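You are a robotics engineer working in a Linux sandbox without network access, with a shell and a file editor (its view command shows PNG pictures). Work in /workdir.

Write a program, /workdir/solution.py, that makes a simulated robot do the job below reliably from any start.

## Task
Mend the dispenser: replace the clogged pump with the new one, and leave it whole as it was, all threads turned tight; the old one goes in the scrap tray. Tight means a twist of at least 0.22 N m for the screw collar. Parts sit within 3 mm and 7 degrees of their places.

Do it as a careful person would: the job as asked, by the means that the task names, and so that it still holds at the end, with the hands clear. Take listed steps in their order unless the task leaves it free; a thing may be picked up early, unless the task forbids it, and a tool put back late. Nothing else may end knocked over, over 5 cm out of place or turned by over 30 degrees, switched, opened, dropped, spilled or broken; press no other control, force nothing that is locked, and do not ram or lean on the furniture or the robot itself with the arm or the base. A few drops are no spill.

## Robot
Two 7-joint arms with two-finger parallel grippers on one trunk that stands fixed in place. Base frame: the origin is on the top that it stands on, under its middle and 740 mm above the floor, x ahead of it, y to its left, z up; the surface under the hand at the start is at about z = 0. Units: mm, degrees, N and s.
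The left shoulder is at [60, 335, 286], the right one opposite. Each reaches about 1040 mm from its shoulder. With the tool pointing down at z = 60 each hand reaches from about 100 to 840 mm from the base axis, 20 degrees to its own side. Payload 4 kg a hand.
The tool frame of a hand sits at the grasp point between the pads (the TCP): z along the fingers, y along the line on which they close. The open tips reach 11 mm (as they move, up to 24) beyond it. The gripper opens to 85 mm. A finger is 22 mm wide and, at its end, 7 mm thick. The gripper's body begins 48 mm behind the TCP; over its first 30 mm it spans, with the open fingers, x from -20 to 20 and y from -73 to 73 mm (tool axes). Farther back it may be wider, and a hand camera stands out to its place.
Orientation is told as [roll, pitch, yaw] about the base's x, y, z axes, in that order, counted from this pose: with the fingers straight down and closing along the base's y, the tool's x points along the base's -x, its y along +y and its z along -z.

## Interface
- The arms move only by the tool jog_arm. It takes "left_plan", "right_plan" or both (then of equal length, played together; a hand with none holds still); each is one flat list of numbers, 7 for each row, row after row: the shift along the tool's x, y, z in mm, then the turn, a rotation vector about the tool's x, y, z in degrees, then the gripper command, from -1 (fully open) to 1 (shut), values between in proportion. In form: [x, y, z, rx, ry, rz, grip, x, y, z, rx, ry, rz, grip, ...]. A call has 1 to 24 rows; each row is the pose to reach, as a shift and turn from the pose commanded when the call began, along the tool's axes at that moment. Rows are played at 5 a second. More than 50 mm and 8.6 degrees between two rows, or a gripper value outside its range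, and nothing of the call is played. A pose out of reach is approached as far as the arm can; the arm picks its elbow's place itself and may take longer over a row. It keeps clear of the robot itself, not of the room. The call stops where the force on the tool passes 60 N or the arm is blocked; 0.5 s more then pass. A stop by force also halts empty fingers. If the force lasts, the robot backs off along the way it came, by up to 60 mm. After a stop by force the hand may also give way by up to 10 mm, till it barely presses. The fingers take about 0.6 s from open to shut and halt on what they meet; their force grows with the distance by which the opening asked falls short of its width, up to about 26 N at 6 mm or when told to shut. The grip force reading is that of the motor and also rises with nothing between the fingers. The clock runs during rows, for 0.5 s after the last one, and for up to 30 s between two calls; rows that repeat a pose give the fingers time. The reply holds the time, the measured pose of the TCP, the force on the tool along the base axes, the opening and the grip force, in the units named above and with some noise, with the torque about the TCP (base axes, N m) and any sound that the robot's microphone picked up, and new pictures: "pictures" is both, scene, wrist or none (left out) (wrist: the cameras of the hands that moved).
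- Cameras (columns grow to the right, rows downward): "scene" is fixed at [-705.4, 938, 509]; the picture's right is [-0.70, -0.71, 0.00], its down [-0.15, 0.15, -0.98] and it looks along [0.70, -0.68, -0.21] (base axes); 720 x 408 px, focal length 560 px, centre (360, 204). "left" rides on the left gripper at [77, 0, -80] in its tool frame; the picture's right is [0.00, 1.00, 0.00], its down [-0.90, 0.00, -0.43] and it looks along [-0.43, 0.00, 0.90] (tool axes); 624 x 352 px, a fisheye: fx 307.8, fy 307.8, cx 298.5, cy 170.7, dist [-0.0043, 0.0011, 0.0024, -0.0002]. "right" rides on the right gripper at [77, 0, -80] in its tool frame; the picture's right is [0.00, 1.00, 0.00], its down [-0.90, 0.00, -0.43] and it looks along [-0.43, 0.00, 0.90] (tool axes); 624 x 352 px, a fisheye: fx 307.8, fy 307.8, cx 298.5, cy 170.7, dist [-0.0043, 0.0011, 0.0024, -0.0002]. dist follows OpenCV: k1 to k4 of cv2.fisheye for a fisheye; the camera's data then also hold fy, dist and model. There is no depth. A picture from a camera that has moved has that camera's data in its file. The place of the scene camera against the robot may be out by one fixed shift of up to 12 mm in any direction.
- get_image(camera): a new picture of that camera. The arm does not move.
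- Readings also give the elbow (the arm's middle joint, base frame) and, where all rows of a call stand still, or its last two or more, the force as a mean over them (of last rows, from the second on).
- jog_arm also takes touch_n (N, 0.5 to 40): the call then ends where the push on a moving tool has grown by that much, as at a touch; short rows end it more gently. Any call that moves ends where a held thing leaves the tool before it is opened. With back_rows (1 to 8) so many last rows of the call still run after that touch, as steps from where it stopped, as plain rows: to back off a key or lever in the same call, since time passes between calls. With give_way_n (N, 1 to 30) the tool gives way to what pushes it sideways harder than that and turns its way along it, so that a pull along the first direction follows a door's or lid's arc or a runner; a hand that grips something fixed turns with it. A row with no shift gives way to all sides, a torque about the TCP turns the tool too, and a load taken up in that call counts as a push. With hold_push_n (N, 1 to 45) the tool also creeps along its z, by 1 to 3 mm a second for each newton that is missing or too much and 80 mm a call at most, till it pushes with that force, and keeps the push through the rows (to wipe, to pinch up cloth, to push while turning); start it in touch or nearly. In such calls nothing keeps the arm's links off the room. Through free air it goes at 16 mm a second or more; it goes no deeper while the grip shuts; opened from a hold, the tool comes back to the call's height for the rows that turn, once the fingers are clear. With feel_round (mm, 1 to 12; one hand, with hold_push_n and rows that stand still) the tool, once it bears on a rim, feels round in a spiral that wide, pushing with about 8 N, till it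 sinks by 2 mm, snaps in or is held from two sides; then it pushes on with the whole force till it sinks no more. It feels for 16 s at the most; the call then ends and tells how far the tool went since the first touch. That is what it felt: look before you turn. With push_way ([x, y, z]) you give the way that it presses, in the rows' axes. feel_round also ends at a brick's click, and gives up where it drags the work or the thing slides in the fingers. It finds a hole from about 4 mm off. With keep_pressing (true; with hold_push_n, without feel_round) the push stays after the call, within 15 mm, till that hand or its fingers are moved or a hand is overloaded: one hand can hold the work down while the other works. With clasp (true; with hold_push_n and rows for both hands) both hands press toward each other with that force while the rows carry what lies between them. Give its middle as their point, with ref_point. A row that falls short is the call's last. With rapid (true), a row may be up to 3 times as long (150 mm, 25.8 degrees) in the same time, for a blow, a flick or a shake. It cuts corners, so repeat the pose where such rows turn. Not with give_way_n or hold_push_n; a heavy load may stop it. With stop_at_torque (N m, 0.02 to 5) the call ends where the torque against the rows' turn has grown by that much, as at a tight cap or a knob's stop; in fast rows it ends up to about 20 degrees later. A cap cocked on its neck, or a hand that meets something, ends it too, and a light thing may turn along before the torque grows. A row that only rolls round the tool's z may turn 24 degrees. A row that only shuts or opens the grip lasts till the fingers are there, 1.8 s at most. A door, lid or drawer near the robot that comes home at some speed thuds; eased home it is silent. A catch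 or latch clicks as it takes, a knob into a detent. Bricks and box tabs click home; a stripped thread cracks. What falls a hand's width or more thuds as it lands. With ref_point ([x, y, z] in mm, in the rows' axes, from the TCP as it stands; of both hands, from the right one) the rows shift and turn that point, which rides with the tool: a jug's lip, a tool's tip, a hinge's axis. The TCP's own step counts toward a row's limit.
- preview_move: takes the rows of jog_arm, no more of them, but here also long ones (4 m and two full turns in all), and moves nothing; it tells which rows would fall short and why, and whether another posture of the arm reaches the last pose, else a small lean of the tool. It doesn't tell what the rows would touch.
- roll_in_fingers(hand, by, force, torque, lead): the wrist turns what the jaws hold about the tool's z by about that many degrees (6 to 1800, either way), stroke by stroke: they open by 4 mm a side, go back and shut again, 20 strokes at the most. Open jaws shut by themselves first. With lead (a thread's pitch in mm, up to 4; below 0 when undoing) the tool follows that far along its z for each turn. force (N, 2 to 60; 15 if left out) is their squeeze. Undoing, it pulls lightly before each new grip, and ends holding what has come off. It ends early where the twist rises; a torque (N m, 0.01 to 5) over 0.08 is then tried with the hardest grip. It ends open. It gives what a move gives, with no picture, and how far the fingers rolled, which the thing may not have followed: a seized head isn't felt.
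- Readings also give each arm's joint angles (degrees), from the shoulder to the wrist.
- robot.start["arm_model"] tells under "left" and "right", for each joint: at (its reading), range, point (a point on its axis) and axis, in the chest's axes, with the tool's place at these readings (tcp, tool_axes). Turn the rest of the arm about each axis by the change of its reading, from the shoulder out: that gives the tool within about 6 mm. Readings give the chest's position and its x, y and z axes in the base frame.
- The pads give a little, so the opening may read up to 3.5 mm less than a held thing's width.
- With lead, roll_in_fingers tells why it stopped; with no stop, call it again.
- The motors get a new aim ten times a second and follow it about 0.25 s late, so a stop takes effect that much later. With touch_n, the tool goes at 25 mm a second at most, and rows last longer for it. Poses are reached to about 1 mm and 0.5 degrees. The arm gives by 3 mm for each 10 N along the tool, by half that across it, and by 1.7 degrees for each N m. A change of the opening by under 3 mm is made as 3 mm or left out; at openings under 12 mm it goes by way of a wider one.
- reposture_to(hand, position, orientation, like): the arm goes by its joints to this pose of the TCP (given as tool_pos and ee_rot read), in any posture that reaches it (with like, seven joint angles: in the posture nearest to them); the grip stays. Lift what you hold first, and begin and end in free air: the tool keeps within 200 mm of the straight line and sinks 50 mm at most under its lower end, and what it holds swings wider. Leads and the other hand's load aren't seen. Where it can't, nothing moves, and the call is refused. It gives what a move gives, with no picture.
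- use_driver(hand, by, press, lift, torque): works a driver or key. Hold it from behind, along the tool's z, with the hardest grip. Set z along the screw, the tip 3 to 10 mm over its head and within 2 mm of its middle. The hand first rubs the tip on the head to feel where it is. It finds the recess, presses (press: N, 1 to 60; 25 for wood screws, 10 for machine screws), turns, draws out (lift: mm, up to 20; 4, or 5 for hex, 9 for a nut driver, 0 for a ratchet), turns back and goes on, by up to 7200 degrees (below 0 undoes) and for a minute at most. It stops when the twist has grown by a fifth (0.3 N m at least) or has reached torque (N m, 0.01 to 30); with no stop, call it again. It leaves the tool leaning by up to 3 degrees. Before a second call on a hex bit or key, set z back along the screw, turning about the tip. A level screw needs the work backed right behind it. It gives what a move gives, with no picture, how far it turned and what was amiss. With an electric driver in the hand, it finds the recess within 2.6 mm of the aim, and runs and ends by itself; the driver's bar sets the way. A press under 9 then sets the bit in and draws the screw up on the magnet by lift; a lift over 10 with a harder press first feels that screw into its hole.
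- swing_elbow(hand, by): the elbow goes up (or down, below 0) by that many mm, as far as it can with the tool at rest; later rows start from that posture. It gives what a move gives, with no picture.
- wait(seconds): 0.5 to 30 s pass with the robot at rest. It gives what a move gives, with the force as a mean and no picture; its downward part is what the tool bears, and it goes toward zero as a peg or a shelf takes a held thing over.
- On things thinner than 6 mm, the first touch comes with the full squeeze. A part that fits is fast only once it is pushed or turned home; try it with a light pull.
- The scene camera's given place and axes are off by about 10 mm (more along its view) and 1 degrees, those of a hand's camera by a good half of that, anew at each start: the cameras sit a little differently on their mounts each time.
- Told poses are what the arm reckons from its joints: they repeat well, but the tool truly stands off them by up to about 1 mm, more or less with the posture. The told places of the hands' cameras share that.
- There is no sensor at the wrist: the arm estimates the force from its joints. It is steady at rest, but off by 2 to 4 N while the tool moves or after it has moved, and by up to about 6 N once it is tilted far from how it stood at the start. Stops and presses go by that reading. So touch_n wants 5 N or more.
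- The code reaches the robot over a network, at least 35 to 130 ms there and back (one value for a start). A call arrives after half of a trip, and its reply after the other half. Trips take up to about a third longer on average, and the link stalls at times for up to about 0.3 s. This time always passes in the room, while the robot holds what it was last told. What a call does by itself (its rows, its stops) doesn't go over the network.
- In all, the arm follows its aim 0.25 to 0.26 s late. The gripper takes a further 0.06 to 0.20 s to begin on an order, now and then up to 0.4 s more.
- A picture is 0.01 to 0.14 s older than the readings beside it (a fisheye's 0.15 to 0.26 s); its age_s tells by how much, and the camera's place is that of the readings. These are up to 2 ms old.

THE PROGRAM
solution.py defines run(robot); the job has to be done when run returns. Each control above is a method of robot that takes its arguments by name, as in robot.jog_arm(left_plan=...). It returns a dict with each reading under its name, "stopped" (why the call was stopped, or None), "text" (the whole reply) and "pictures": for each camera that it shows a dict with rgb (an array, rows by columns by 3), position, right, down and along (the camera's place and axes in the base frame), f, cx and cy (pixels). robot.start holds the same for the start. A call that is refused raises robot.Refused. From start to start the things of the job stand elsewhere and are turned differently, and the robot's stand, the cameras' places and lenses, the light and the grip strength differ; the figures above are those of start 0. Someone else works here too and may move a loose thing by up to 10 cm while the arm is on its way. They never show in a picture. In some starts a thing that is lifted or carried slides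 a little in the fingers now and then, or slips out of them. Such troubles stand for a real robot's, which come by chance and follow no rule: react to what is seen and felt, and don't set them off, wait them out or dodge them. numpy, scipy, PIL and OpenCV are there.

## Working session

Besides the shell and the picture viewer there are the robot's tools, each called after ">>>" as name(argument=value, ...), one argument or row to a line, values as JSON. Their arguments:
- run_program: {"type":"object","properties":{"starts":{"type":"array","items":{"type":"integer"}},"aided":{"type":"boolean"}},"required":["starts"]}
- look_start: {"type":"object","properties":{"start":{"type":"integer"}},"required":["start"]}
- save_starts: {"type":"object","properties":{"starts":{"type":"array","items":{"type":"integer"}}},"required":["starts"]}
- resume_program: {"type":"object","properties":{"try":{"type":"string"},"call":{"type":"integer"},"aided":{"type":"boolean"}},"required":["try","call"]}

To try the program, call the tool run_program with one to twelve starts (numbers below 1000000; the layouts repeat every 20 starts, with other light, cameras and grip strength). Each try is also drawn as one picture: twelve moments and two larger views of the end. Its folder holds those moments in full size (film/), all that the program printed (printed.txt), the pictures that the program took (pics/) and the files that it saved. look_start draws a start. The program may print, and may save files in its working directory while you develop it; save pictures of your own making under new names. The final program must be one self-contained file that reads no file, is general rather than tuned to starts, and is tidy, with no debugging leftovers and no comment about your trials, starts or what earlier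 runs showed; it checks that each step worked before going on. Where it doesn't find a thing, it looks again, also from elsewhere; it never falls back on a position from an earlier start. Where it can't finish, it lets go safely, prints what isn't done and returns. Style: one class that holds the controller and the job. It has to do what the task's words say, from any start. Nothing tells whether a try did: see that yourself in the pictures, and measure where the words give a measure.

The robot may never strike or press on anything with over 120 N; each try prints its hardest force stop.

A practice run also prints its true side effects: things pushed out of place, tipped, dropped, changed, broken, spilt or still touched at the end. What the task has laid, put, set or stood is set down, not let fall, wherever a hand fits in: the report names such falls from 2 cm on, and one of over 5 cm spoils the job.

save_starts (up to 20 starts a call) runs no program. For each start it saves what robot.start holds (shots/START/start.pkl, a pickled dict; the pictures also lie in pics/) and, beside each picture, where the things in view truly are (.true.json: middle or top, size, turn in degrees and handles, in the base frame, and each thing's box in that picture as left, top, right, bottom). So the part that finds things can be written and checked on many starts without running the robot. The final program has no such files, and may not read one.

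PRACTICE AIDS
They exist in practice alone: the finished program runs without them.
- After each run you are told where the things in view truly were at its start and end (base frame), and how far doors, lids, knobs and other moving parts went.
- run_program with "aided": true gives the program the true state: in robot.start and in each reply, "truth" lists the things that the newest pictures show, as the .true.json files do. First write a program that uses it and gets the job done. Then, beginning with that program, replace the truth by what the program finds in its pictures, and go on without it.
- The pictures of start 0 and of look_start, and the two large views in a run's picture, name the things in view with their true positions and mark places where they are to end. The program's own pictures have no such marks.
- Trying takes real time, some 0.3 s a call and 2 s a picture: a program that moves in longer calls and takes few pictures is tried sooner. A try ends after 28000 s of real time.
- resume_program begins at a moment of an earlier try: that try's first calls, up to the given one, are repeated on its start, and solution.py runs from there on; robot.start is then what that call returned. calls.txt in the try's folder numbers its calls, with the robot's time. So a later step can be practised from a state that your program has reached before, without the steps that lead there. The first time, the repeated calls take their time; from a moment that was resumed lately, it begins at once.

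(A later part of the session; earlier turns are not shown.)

View /tmp/s.png

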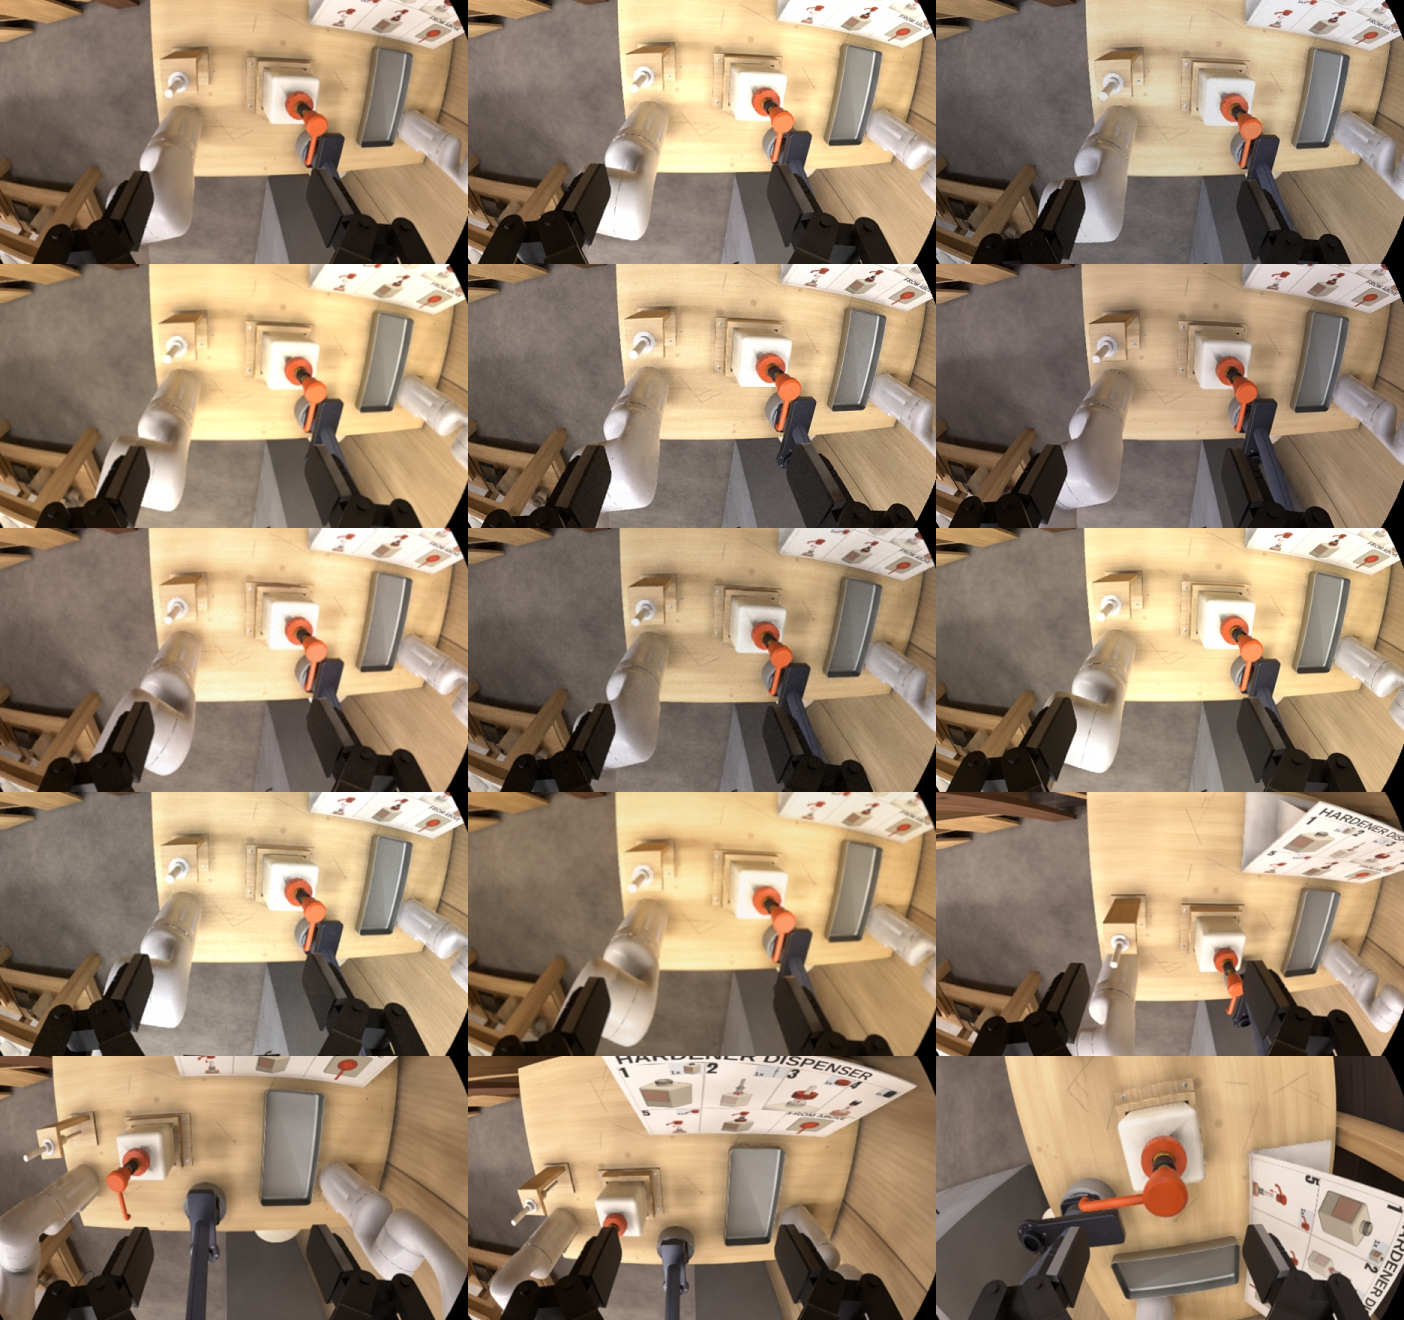

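```bash
cd /workdir; ls; cat dev/base.py; nproc; free -g
```

```text
__pycache__
dev
pics
runs
shots
solution.py
start0
import numpy as np, cv2, pickle
from scipy.spatial.transform import Rotation as Rot
import builtins
LOG=open('log.txt','w')
def print(*a): builtins.print(*a,file=LOG,flush=True)
TR=[]
R0=np.diag([-1.,1.,-1.])
def ori(r=0,p=0,y=0): return Rot.from_euler('xyz',[r,p,y],degrees=True).as_matrix()@R0
def rpy(R): return Rot.from_matrix(R@R0).as_euler('xyz',degrees=True)
def rv(w): return Rot.from_rotvec(w,degrees=True).as_matrix()
def G(mm): return float(np.clip(1-2*mm/85,-1,1))
class B:
    def __init__(s,robot):
        s.r=robot; s.last=dict(robot.start); s.n=0
        s.grip={h:(G(s.last[h+'_finger_gap']) if s.last[h+'_grip_force']<3 else 1) for h in('left','right')}
        s.cmd={h:s.pose(h) for h in s.grip}
    def upd(s,r,h=None,tag=''):
        s.last.update(r); s.calls=getattr(s,'calls',0)+1
        if s.calls>400: raise SystemExit('call budget')
        TR.append(({k:v for k,v in r.items() if k!='pictures'}))
        if h and tag:
            print(tag,r['time_s'],h[0],r[h+'_tool_pos'],r[h+'_ee_rot'],'F',r[h+'_wrist_force'],'Tz',r[h+'_ft_torque'][2],'gap',r[h+'_finger_gap'],r[h+'_grip_force'],'q7',r[h+'_joint angles'][6],(r['stopped'] or '')[11:90])
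        ex=[l for l in r['text'].split('\n') if not l.startswith(('time_s','left_','right_','chest','head pan','left joints allow','right joints allow','pictures','stopped in'))]
        if ex: print('   >>',ex)
        return r
    def pose(s,h): return np.array(s.last[h+'_tool_pos'],float),ori(*s.last[h+'_ee_rot'])
    def sync(s,h,k=1.):
        p,R=s.cmd[h]; pm,Rm=s.pose(h)
        s.cmd[h]=(p+k*(pm-p),R@rv(k*Rot.from_matrix(R.T@Rm).as_rotvec(degrees=True)))
    def go(s,h,p=None,R=None,g=None,step=40,ang=8,hold=0,tag='go',free=True,**kw):
        if g is not None:s.grip[h]=g
        if p is None:p=s.cmd[h][0]
        if R is None:R=s.cmd[h][1]
        for _ in range(4):
            p0,Ra=s.cmd[h]
            d=Ra.T@(np.array(p)-p0); w=Rot.from_matrix(Ra.T@R).as_rotvec(degrees=True)
            n=int(max(1,np.ceil(np.linalg.norm(d)/step),np.ceil(np.linalg.norm(w)/ang)))
            rows=[[*(d*k/n),*(w*k/n),s.grip[h]] for k in range(1,n+1)]
            rows+= [rows[-1]]*hold
            e=np.array(rows[:24][-1])
            r=s.upd(s.r.jog_arm(**{h+'_plan':[float(v) for row in rows[:24] for v in row]},**kw),h,tag)
            s.cmd[h]=(p0+Ra@e[:3],Ra@rv(e[3:6]))
            if r['stopped'] or (free and np.linalg.norm(s.pose(h)[0]-s.cmd[h][0])>4): s.sync(h)
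            elif free: s.sync(h,.4)
            if len(rows)<=24 or r['stopped']:break
        return r
    def fine(s,h,p,R,n=3,**kw):
        for i in range(n):
            r=s.go(h,p,R,**kw)
            if np.linalg.norm((s.pose(h)[0]-p)[:2])<.35:break
        return r
    def fingers(s,h,g):
        s.grip[h]=g
        return s.upd(s.r.jog_arm(**{h+'_plan':[0,0,0,0,0,0,g]*2}),h,'fingers')
    def pic(s,h,show=()):
        r=s.r.get_image(camera=h); p=r['pictures'][h]
        s.n+=1
        pickle.dump((p,{k:v for k,v in s.last.items() if k!='pictures'},r.get('truth')),open(f'v{s.n:02d}.pkl','wb'))
        for t in r.get('truth',[]):
            if any(k in t['name'] for k in show): print('    ',t['name'],t.get('centre'),'yaw',t.get('yaw'),'tilt',t.get('tilt'),t.get('foot_top_z'))
        return p
2
               total        used        free      shared  buff/cache   available
Mem:               3           0           2           0           0           3
Swap:              0           0           0
```

```bash
cd /workdir; cat dev/aided.py; cat dev/sheet.py; ls runs | tail -40; ls runs/013_start6
```

```text
h='left'
def T(b,name,cam=h):
    for c in (cam,'scene'):
        r=b.r.get_image(camera=c)
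        if c==h:
            b.n+=1
            pickle.dump((r['pictures'][c],{k:v for k,v in b.last.items() if k!='pictures'},r.get('truth')),open(f'v{b.n:02d}.pkl','wb'))
        for t in r['truth']:
            if t['name']==name and 'centre' in t:
                c=np.array(t['centre'])
                print('    ',name,c,'yaw',t['yaw'],'tilt',t['tilt'],'rel',np.round(b.pose(h)[1].T@(c-b.pose(h)[0]),1),'gap',b.last['left_finger_gap'],'t',b.last['time_s'])
                if name=='pump head':
                    a=np.radians(t['yaw']+90); c=c+26.7*np.array([np.cos(a),np.sin(a),0])
                return c,t
    raise SystemExit('lost '+name)
def run(robot):
    np.set_printoptions(suppress=True)
    try: job(robot)
    except SystemExit as e: builtins.print(e)
    pickle.dump(TR,open('tr.pkl','wb'))
def job(robot):
    b=B(robot); R=ori(0,0,180); D=np.array([154,105.])
    def go(xy,z,Rr=None,**k):
        k.setdefault('tag','')
        r=b.go(h,[xy[0],xy[1],z],R if Rr is None else Rr,**k)
        if r['stopped'] and 'touch_n' not in k or r['stopped'] and 'changed by as much' not in r['stopped']:
            print('STOP',r['stopped'],r['time_s'],r['left_tool_pos'],r['left_finger_gap']); robot.wait(seconds=2); b.pic(h,['pump','sleeve','collar']); b.pic('scene',['pump','sleeve','collar']); raise SystemExit('stop')
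        return r
    def fine(xy,z,Rr=None,**k): b.fine(h,np.array([xy[0],xy[1],z]),R if Rr is None else Rr,tag='',**k)
    def feel(r):
        if r['stopped']:
            z=r['left_tool_pos'][2]
            r=b.upd(robot.jog_arm(left_plan=[0,0,0,0,0,0,1]*5,hold_push_n=8),h,'push');b.sync(h)
            if z-r['left_tool_pos'][2]<3: b.upd(robot.jog_arm(left_plan=[0,0,0,0,0,0,1]*5,hold_push_n=8,feel_round=3),h,'feel');b.sync(h)
    def park(name,xy,z):
        go(xy,270);T(b,name);go(xy,z+15);go(xy,z-8,step=1.3,touch_n=5,tag='park');b.fingers(h,G(b.last['left_finger_gap']+18));go(xy,z+60,step=20);T(b,name);go(xy,270)
    def fetch(name,xy,z,w):
        go(xy,270,g=G(w+22));go(xy,z+120);c,t=T(b,name)
        Rr=ori(0,0,t['yaw']+270) if name=='pump head' else R
        fine(c,z+45,Rr);c2,t=T(b,name)
        if np.linalg.norm(c2-c)>2: c=c2;Rr=ori(0,0,t['yaw']+270) if name=='pump head' else R;fine(c,z+45,Rr)
        go(c,z,Rr,step=10,touch_n=8);c2,t=T(b,name)
        if np.linalg.norm(c2-c)>2: go(c,z+120);T(b,name);c=c2;Rr=ori(0,0,t['yaw']+270) if name=='pump head' else R;go(c,z+120);fine(c,z+45,Rr);go(c,z,Rr,step=10,touch_n=8)
        b.fingers(h,1);go(c,z+40,Rr,step=15);T(b,name);go(c,280);go(D,280);T(b,name)
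    b.upd(robot.swing_elbow(hand='right',by=150),'right','swing');print(b.last['right_elbow'])
    go([300,300],420,ori(0,0,-90))
    go([330,230],420);b.pic(h);go([200,230],420);b.pic(h);go([200,-50],420);b.pic(h);go([330,-50],420);b.pic(h);go(D,420)
    for y in (-100,100,180):
        go(D,300,ori(0,0,180 if y==100 else y));go(D,290,ori(0,0,y));b.pic(h)
    fine(D,265,g=G(55));go(D,237,step=10,touch_n=8);b.fingers(h,1);T(b,'pump head');go(D,275,step=10);T(b,'pump head')
    park('pump head',[370,160],35)
    go(D,270,g=G(45));fine(D,250);b.pic(h);go(D,190,step=10,touch_n=8);b.fingers(h,1);go(D,260,step=10);T(b,'stroke sleeve')
    park('stroke sleeve',[370,235],27)
    go(D,270,g=G(58));fine(D,245);go(D,182,step=10,touch_n=8);go(D,165,step=1,touch_n=5,tag='palm')
    for i in range(3):
        r=b.upd(robot.roll_in_fingers(hand=h,by=-1080,force=25,lead=-4),h,'roll')
        if r['left_finger_gap']<49:break
    b.sync(h);b.grip[h]=1;Rr=ori(0,0,b.last['left_ee_rot'][2])
    go(D,170,Rr,step=1,touch_n=5,tag='seat');b.fingers(h,G(58));go(D,185,ori(0,0,180));fine(D,174.5);b.fingers(h,1);T(b,'screw collar')
    go(D,270,step=10);T(b,'screw collar')
    park('screw collar',[370,310],30)
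    S=ori(0,-85,-143); a=S[:,2]; P=np.array([154,105,195.])-14*a
    go([300,200],330,ori(0,-30,-143),g=G(50));q=P-70*a;go(q,q[2]+40,S);go(q,q[2],S);b.pic(h);go(P,P[2],S,step=10,touch_n=10,tag='side');b.fingers(h,1);T(b,'clogged pump')
    go(P,P[2]+150,S,step=12,tag='out');T(b,'clogged pump')
    go([230,50],350,ori(0,0,180));go([230,50],350,ori(0,0,90));Z=ori(0,0,0);go([220,-100],330,ori(0,0,70));go([205,-195],300,Z,tag='over');c,t=T(b,'clogged pump')
    tr=[t for t in robot.get_image(camera=h)['truth'] if t['name']=='scrap tray'];print(tr)
    go([205,-195],70,Z);T(b,'clogged pump');go([205,-195],25,Z,step=1.5,touch_n=5,tag='lay');b.fingers(h,G(40));go([205,-195],120,Z,step=20);T(b,'clogged pump');go([205,-195],320,Z);go([230,0],320,ori(0,0,90))
    N=[194,305]
    go([250,100],320);go(N,320,g=G(45));b.pic(h);go(N,270,ori(0,0,-100));b.pic(h);go(N,270);go(N,270,ori(0,0,100));b.pic(h);fine(N,260);b.pic(h);go(N,205,step=10,touch_n=8);b.fingers(h,1);go(N,360,step=12,tag='out');T(b,'new pump')
    go(D,365);fine(D,350);T(b,'new pump');go(D,225,step=5,touch_n=6,tag='in');go(D,200,step=1.3,touch_n=5,tag='in');b.fingers(h,G(45));go(D,270,step=20);T(b,'new pump')
    fetch('screw collar',[370,310],30,47)
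    fine(D,258);go(D,190,step=4,touch_n=6,tag='on');go(D,165,step=1.3,touch_n=5,tag='on');T(b,'screw collar');b.fingers(h,G(58))
    for i in range(12):
        go(D,173.8);b.go(h,g=1,tag='',free=False)
        r=go(D,173,ori(0,0,60),ang=5,free=False,touch_n=40,stop_at_torque=0.3,tag='stroke') if 0 else b.go(h,[*D,173],ori(0,0,60),ang=5,free=False,stop_at_torque=0.3,tag='stroke')
        b.go(h,g=G(58),tag='',free=False)
        if r['stopped']:
            go(D,173);t0=b.go(h,g=1,tag='',free=False)['left_ft_torque'][2];v=[]
            for k in range(1,13):
                v.append(round(b.go(h,None,ori(0,0,180-1.5*k),ang=1.6,free=False,tag='')['left_ft_torque'][2]-t0,2))
                if v[-1]>.38:break
            g=b.last['left_finger_gap'];t1=b.go(h,g=G(58),tag='',free=False)['left_ft_torque'][2];print('twist',v,'held',round(v[-1]+t0-t1,2),g)
            if v[-1]+t0-t1>.27:break
    go(D,250,b.cmd[h][1],step=20)
    for y in (-100,180,100): go(D,250,ori(0,0,y));T(b,'screw collar')
    go(D,260);T(b,'new pump')
    fetch('stroke sleeve',[370,235],27,21)
    fine(D,256);b.pic(h);feel(go(D,235,step=1.3,touch_n=5,tag='on'));go(b.cmd[h][0],185,step=2,touch_n=8,tag='on');b.fingers(h,G(45));go(D,270,step=20);T(b,'stroke sleeve')
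    fetch('pump head',[370,160],35,32)
    fine(D,265);b.pic(h);feel(go(D,246,step=1.3,touch_n=5,tag='on'));go(b.cmd[h][0],225,step=1.3,touch_n=8,tag='on');b.fingers(h,G(55));go(D,290,step=20);T(b,'pump head')
    go(D,380);T(b,'pump head')
import sys,glob
from PIL import Image,ImageDraw
def sheet(files,out,cols=2,scale=1.0,crop=None):
    ims=[Image.open(f).convert('RGB') for f in files]
    if crop: ims=[i.crop(crop) for i in ims]
    w=int(max(i.width for i in ims)*scale);h=int(max(i.height for i in ims)*scale)
    W=Image.new('RGB',(w*cols,h*((len(ims)+cols-1)//cols)))
    for k,(i,f) in enumerate(zip(ims,files)):
        i=i.resize((int(i.width*scale),int(i.height*scale)),Image.LANCZOS)
        ImageDraw.Draw(i).text((3,3),'/'.join(f.split('/')[-3:]).replace('/pics',''),fill=(0,255,0))
        W.paste(i,((k%cols)*w,(k//cols)*h))
    W.save(out)
if __name__=='__main__':
    import argparse
    a=argparse.ArgumentParser();a.add_argument('f',nargs='+');a.add_argument('-c',type=int,default=2);a.add_argument('-s',type=float,default=1);a.add_argument('-o',default='/tmp/s.png');a.add_argument('-crop',type=int,nargs=4)
    a=a.parse_args();sheet(a.f,a.o,a.c,a.s,a.crop)
002_start7
003_start10
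004_start10
005_start16
006_start16
007_start16
008_start16
009_start10
010_start0
010_start1
010_start2
010_start3
010_start4
010_start5
011_start1
012_start1
013_start11
013_start12
013_start13
013_start14
013_start15
013_start17
013_start18
013_start19
013_start6
013_start7
013_start8
013_start9
calls.txt
film
film.png
log.txt
pics
printed.txt
solution.py
tr.pkl
v01.pkl
v02.pkl
v03.pkl
v04.pkl
v05.pkl
v06.pkl
v07.pkl
v08.pkl
v09.pkl
v10.pkl
v11.pkl
v12.pkl
v13.pkl
v14.pkl
v15.pkl
v16.pkl
v17.pkl
v18.pkl
v19.pkl
v20.pkl
v21.pkl
v22.pkl
v23.pkl
v24.pkl
v25.pkl
v26.pkl
v27.pkl
v28.pkl
v29.pkl
v30.pkl
v31.pkl
v32.pkl
v33.pkl
v34.pkl
v35.pkl
v36.pkl
v37.pkl
v38.pkl
v39.pkl
v40.pkl
v41.pkl
v42.pkl
v43.pkl
v44.pkl
v45.pkl
v46.pkl
v47.pkl
v48.pkl
v49.pkl
v50.pkl
v51.pkl
v52.pkl
v53.pkl
v54.pkl
v55.pkl
v56.pkl
v57.pkl
```

```bash
cd /workdir; cat > dev/vs.py <<'E'
import sys,pickle,numpy as np,cv2
def load(f): return pickle.load(open(f,'rb'))
def montage(ims,cols=3,scale=1.,out='/tmp/s.png',labels=None):
    ims=[np.ascontiguousarray(i if i.ndim==3 else np.dstack([i]*3)) for i in ims]
    ims=[(np.clip(i,0,1)*255).astype(np.uint8) if i.dtype!=np.uint8 else i for i in ims]
    ims=[cv2.resize(i,None,fx=scale,fy=scale,interpolation=cv2.INTER_AREA if scale<1 else cv2.INTER_CUBIC) for i in ims]
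    h=max(i.shape[0] for i in ims);w=max(i.shape[1] for i in ims)
    W=np.zeros((h*((len(ims)+cols-1)//cols),w*cols,3),np.uint8)
    for k,i in enumerate(ims):
        if labels: cv2.putText(i,str(labels[k]),(3,12),0,.4,(0,255,0),1)
        W[(k//cols)*h:(k//cols)*h+i.shape[0],(k%cols)*w:(k%cols)*w+i.shape[1]]=i
    cv2.imwrite(out,W[...,::-1])
if __name__=='__main__':
    import argparse
    a=argparse.ArgumentParser();a.add_argument('f',nargs='+');a.add_argument('-c',type=int,default=3);a.add_argument('-s',type=float,default=1);a.add_argument('-o',default='/tmp/s.png')
    a=a.parse_args()
    D=[load(f) for f in a.f]
    montage([d[0]['rgb'] for d in D],a.c,a.s,a.o,[f[-22:]+' '+str([int(v) for v in d[1]['left_tool_pos']])+str(int(d[1]['left_ee_rot'][2])) for f,d in zip(a.f,D)])
E
python3 dev/vs.py runs/013_start6/v{01..12}.pkl -c 3 -s 1; cat runs/013_start6/printed.txt | tail -20
```

```text
(no output)
```

View /tmp/s.png

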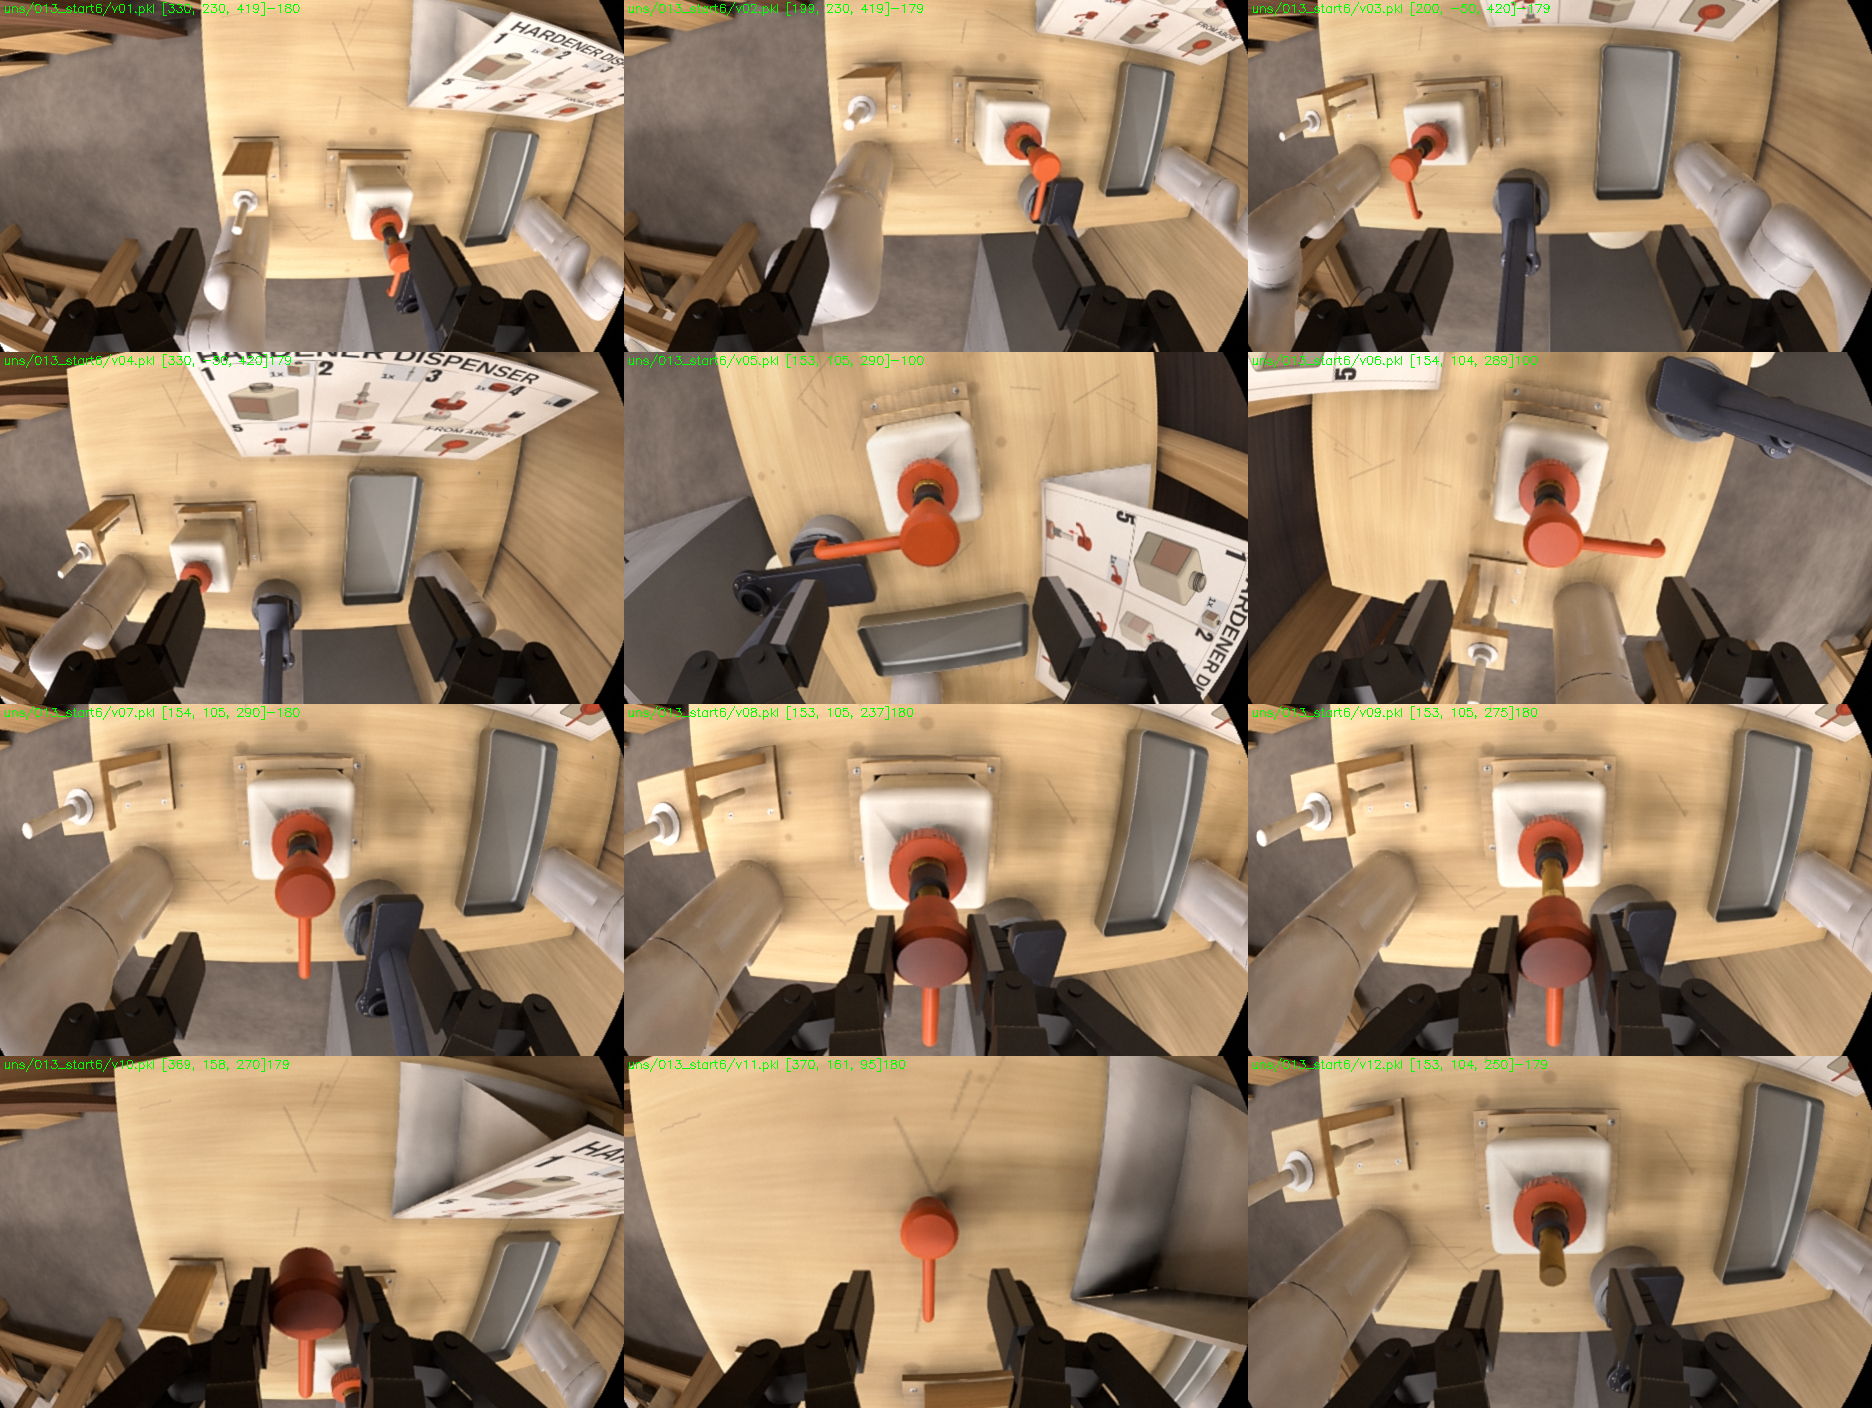

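```bash
cd /workdir; python3 dev/vs.py runs/013_start6/v{13..32}.pkl -c 4 -s .78;  python3 dev/vs.py runs/013_start6/v{33..56}.pkl -c 4 -s .78 -o /tmp/s2.png
```

```text
(no output)
```

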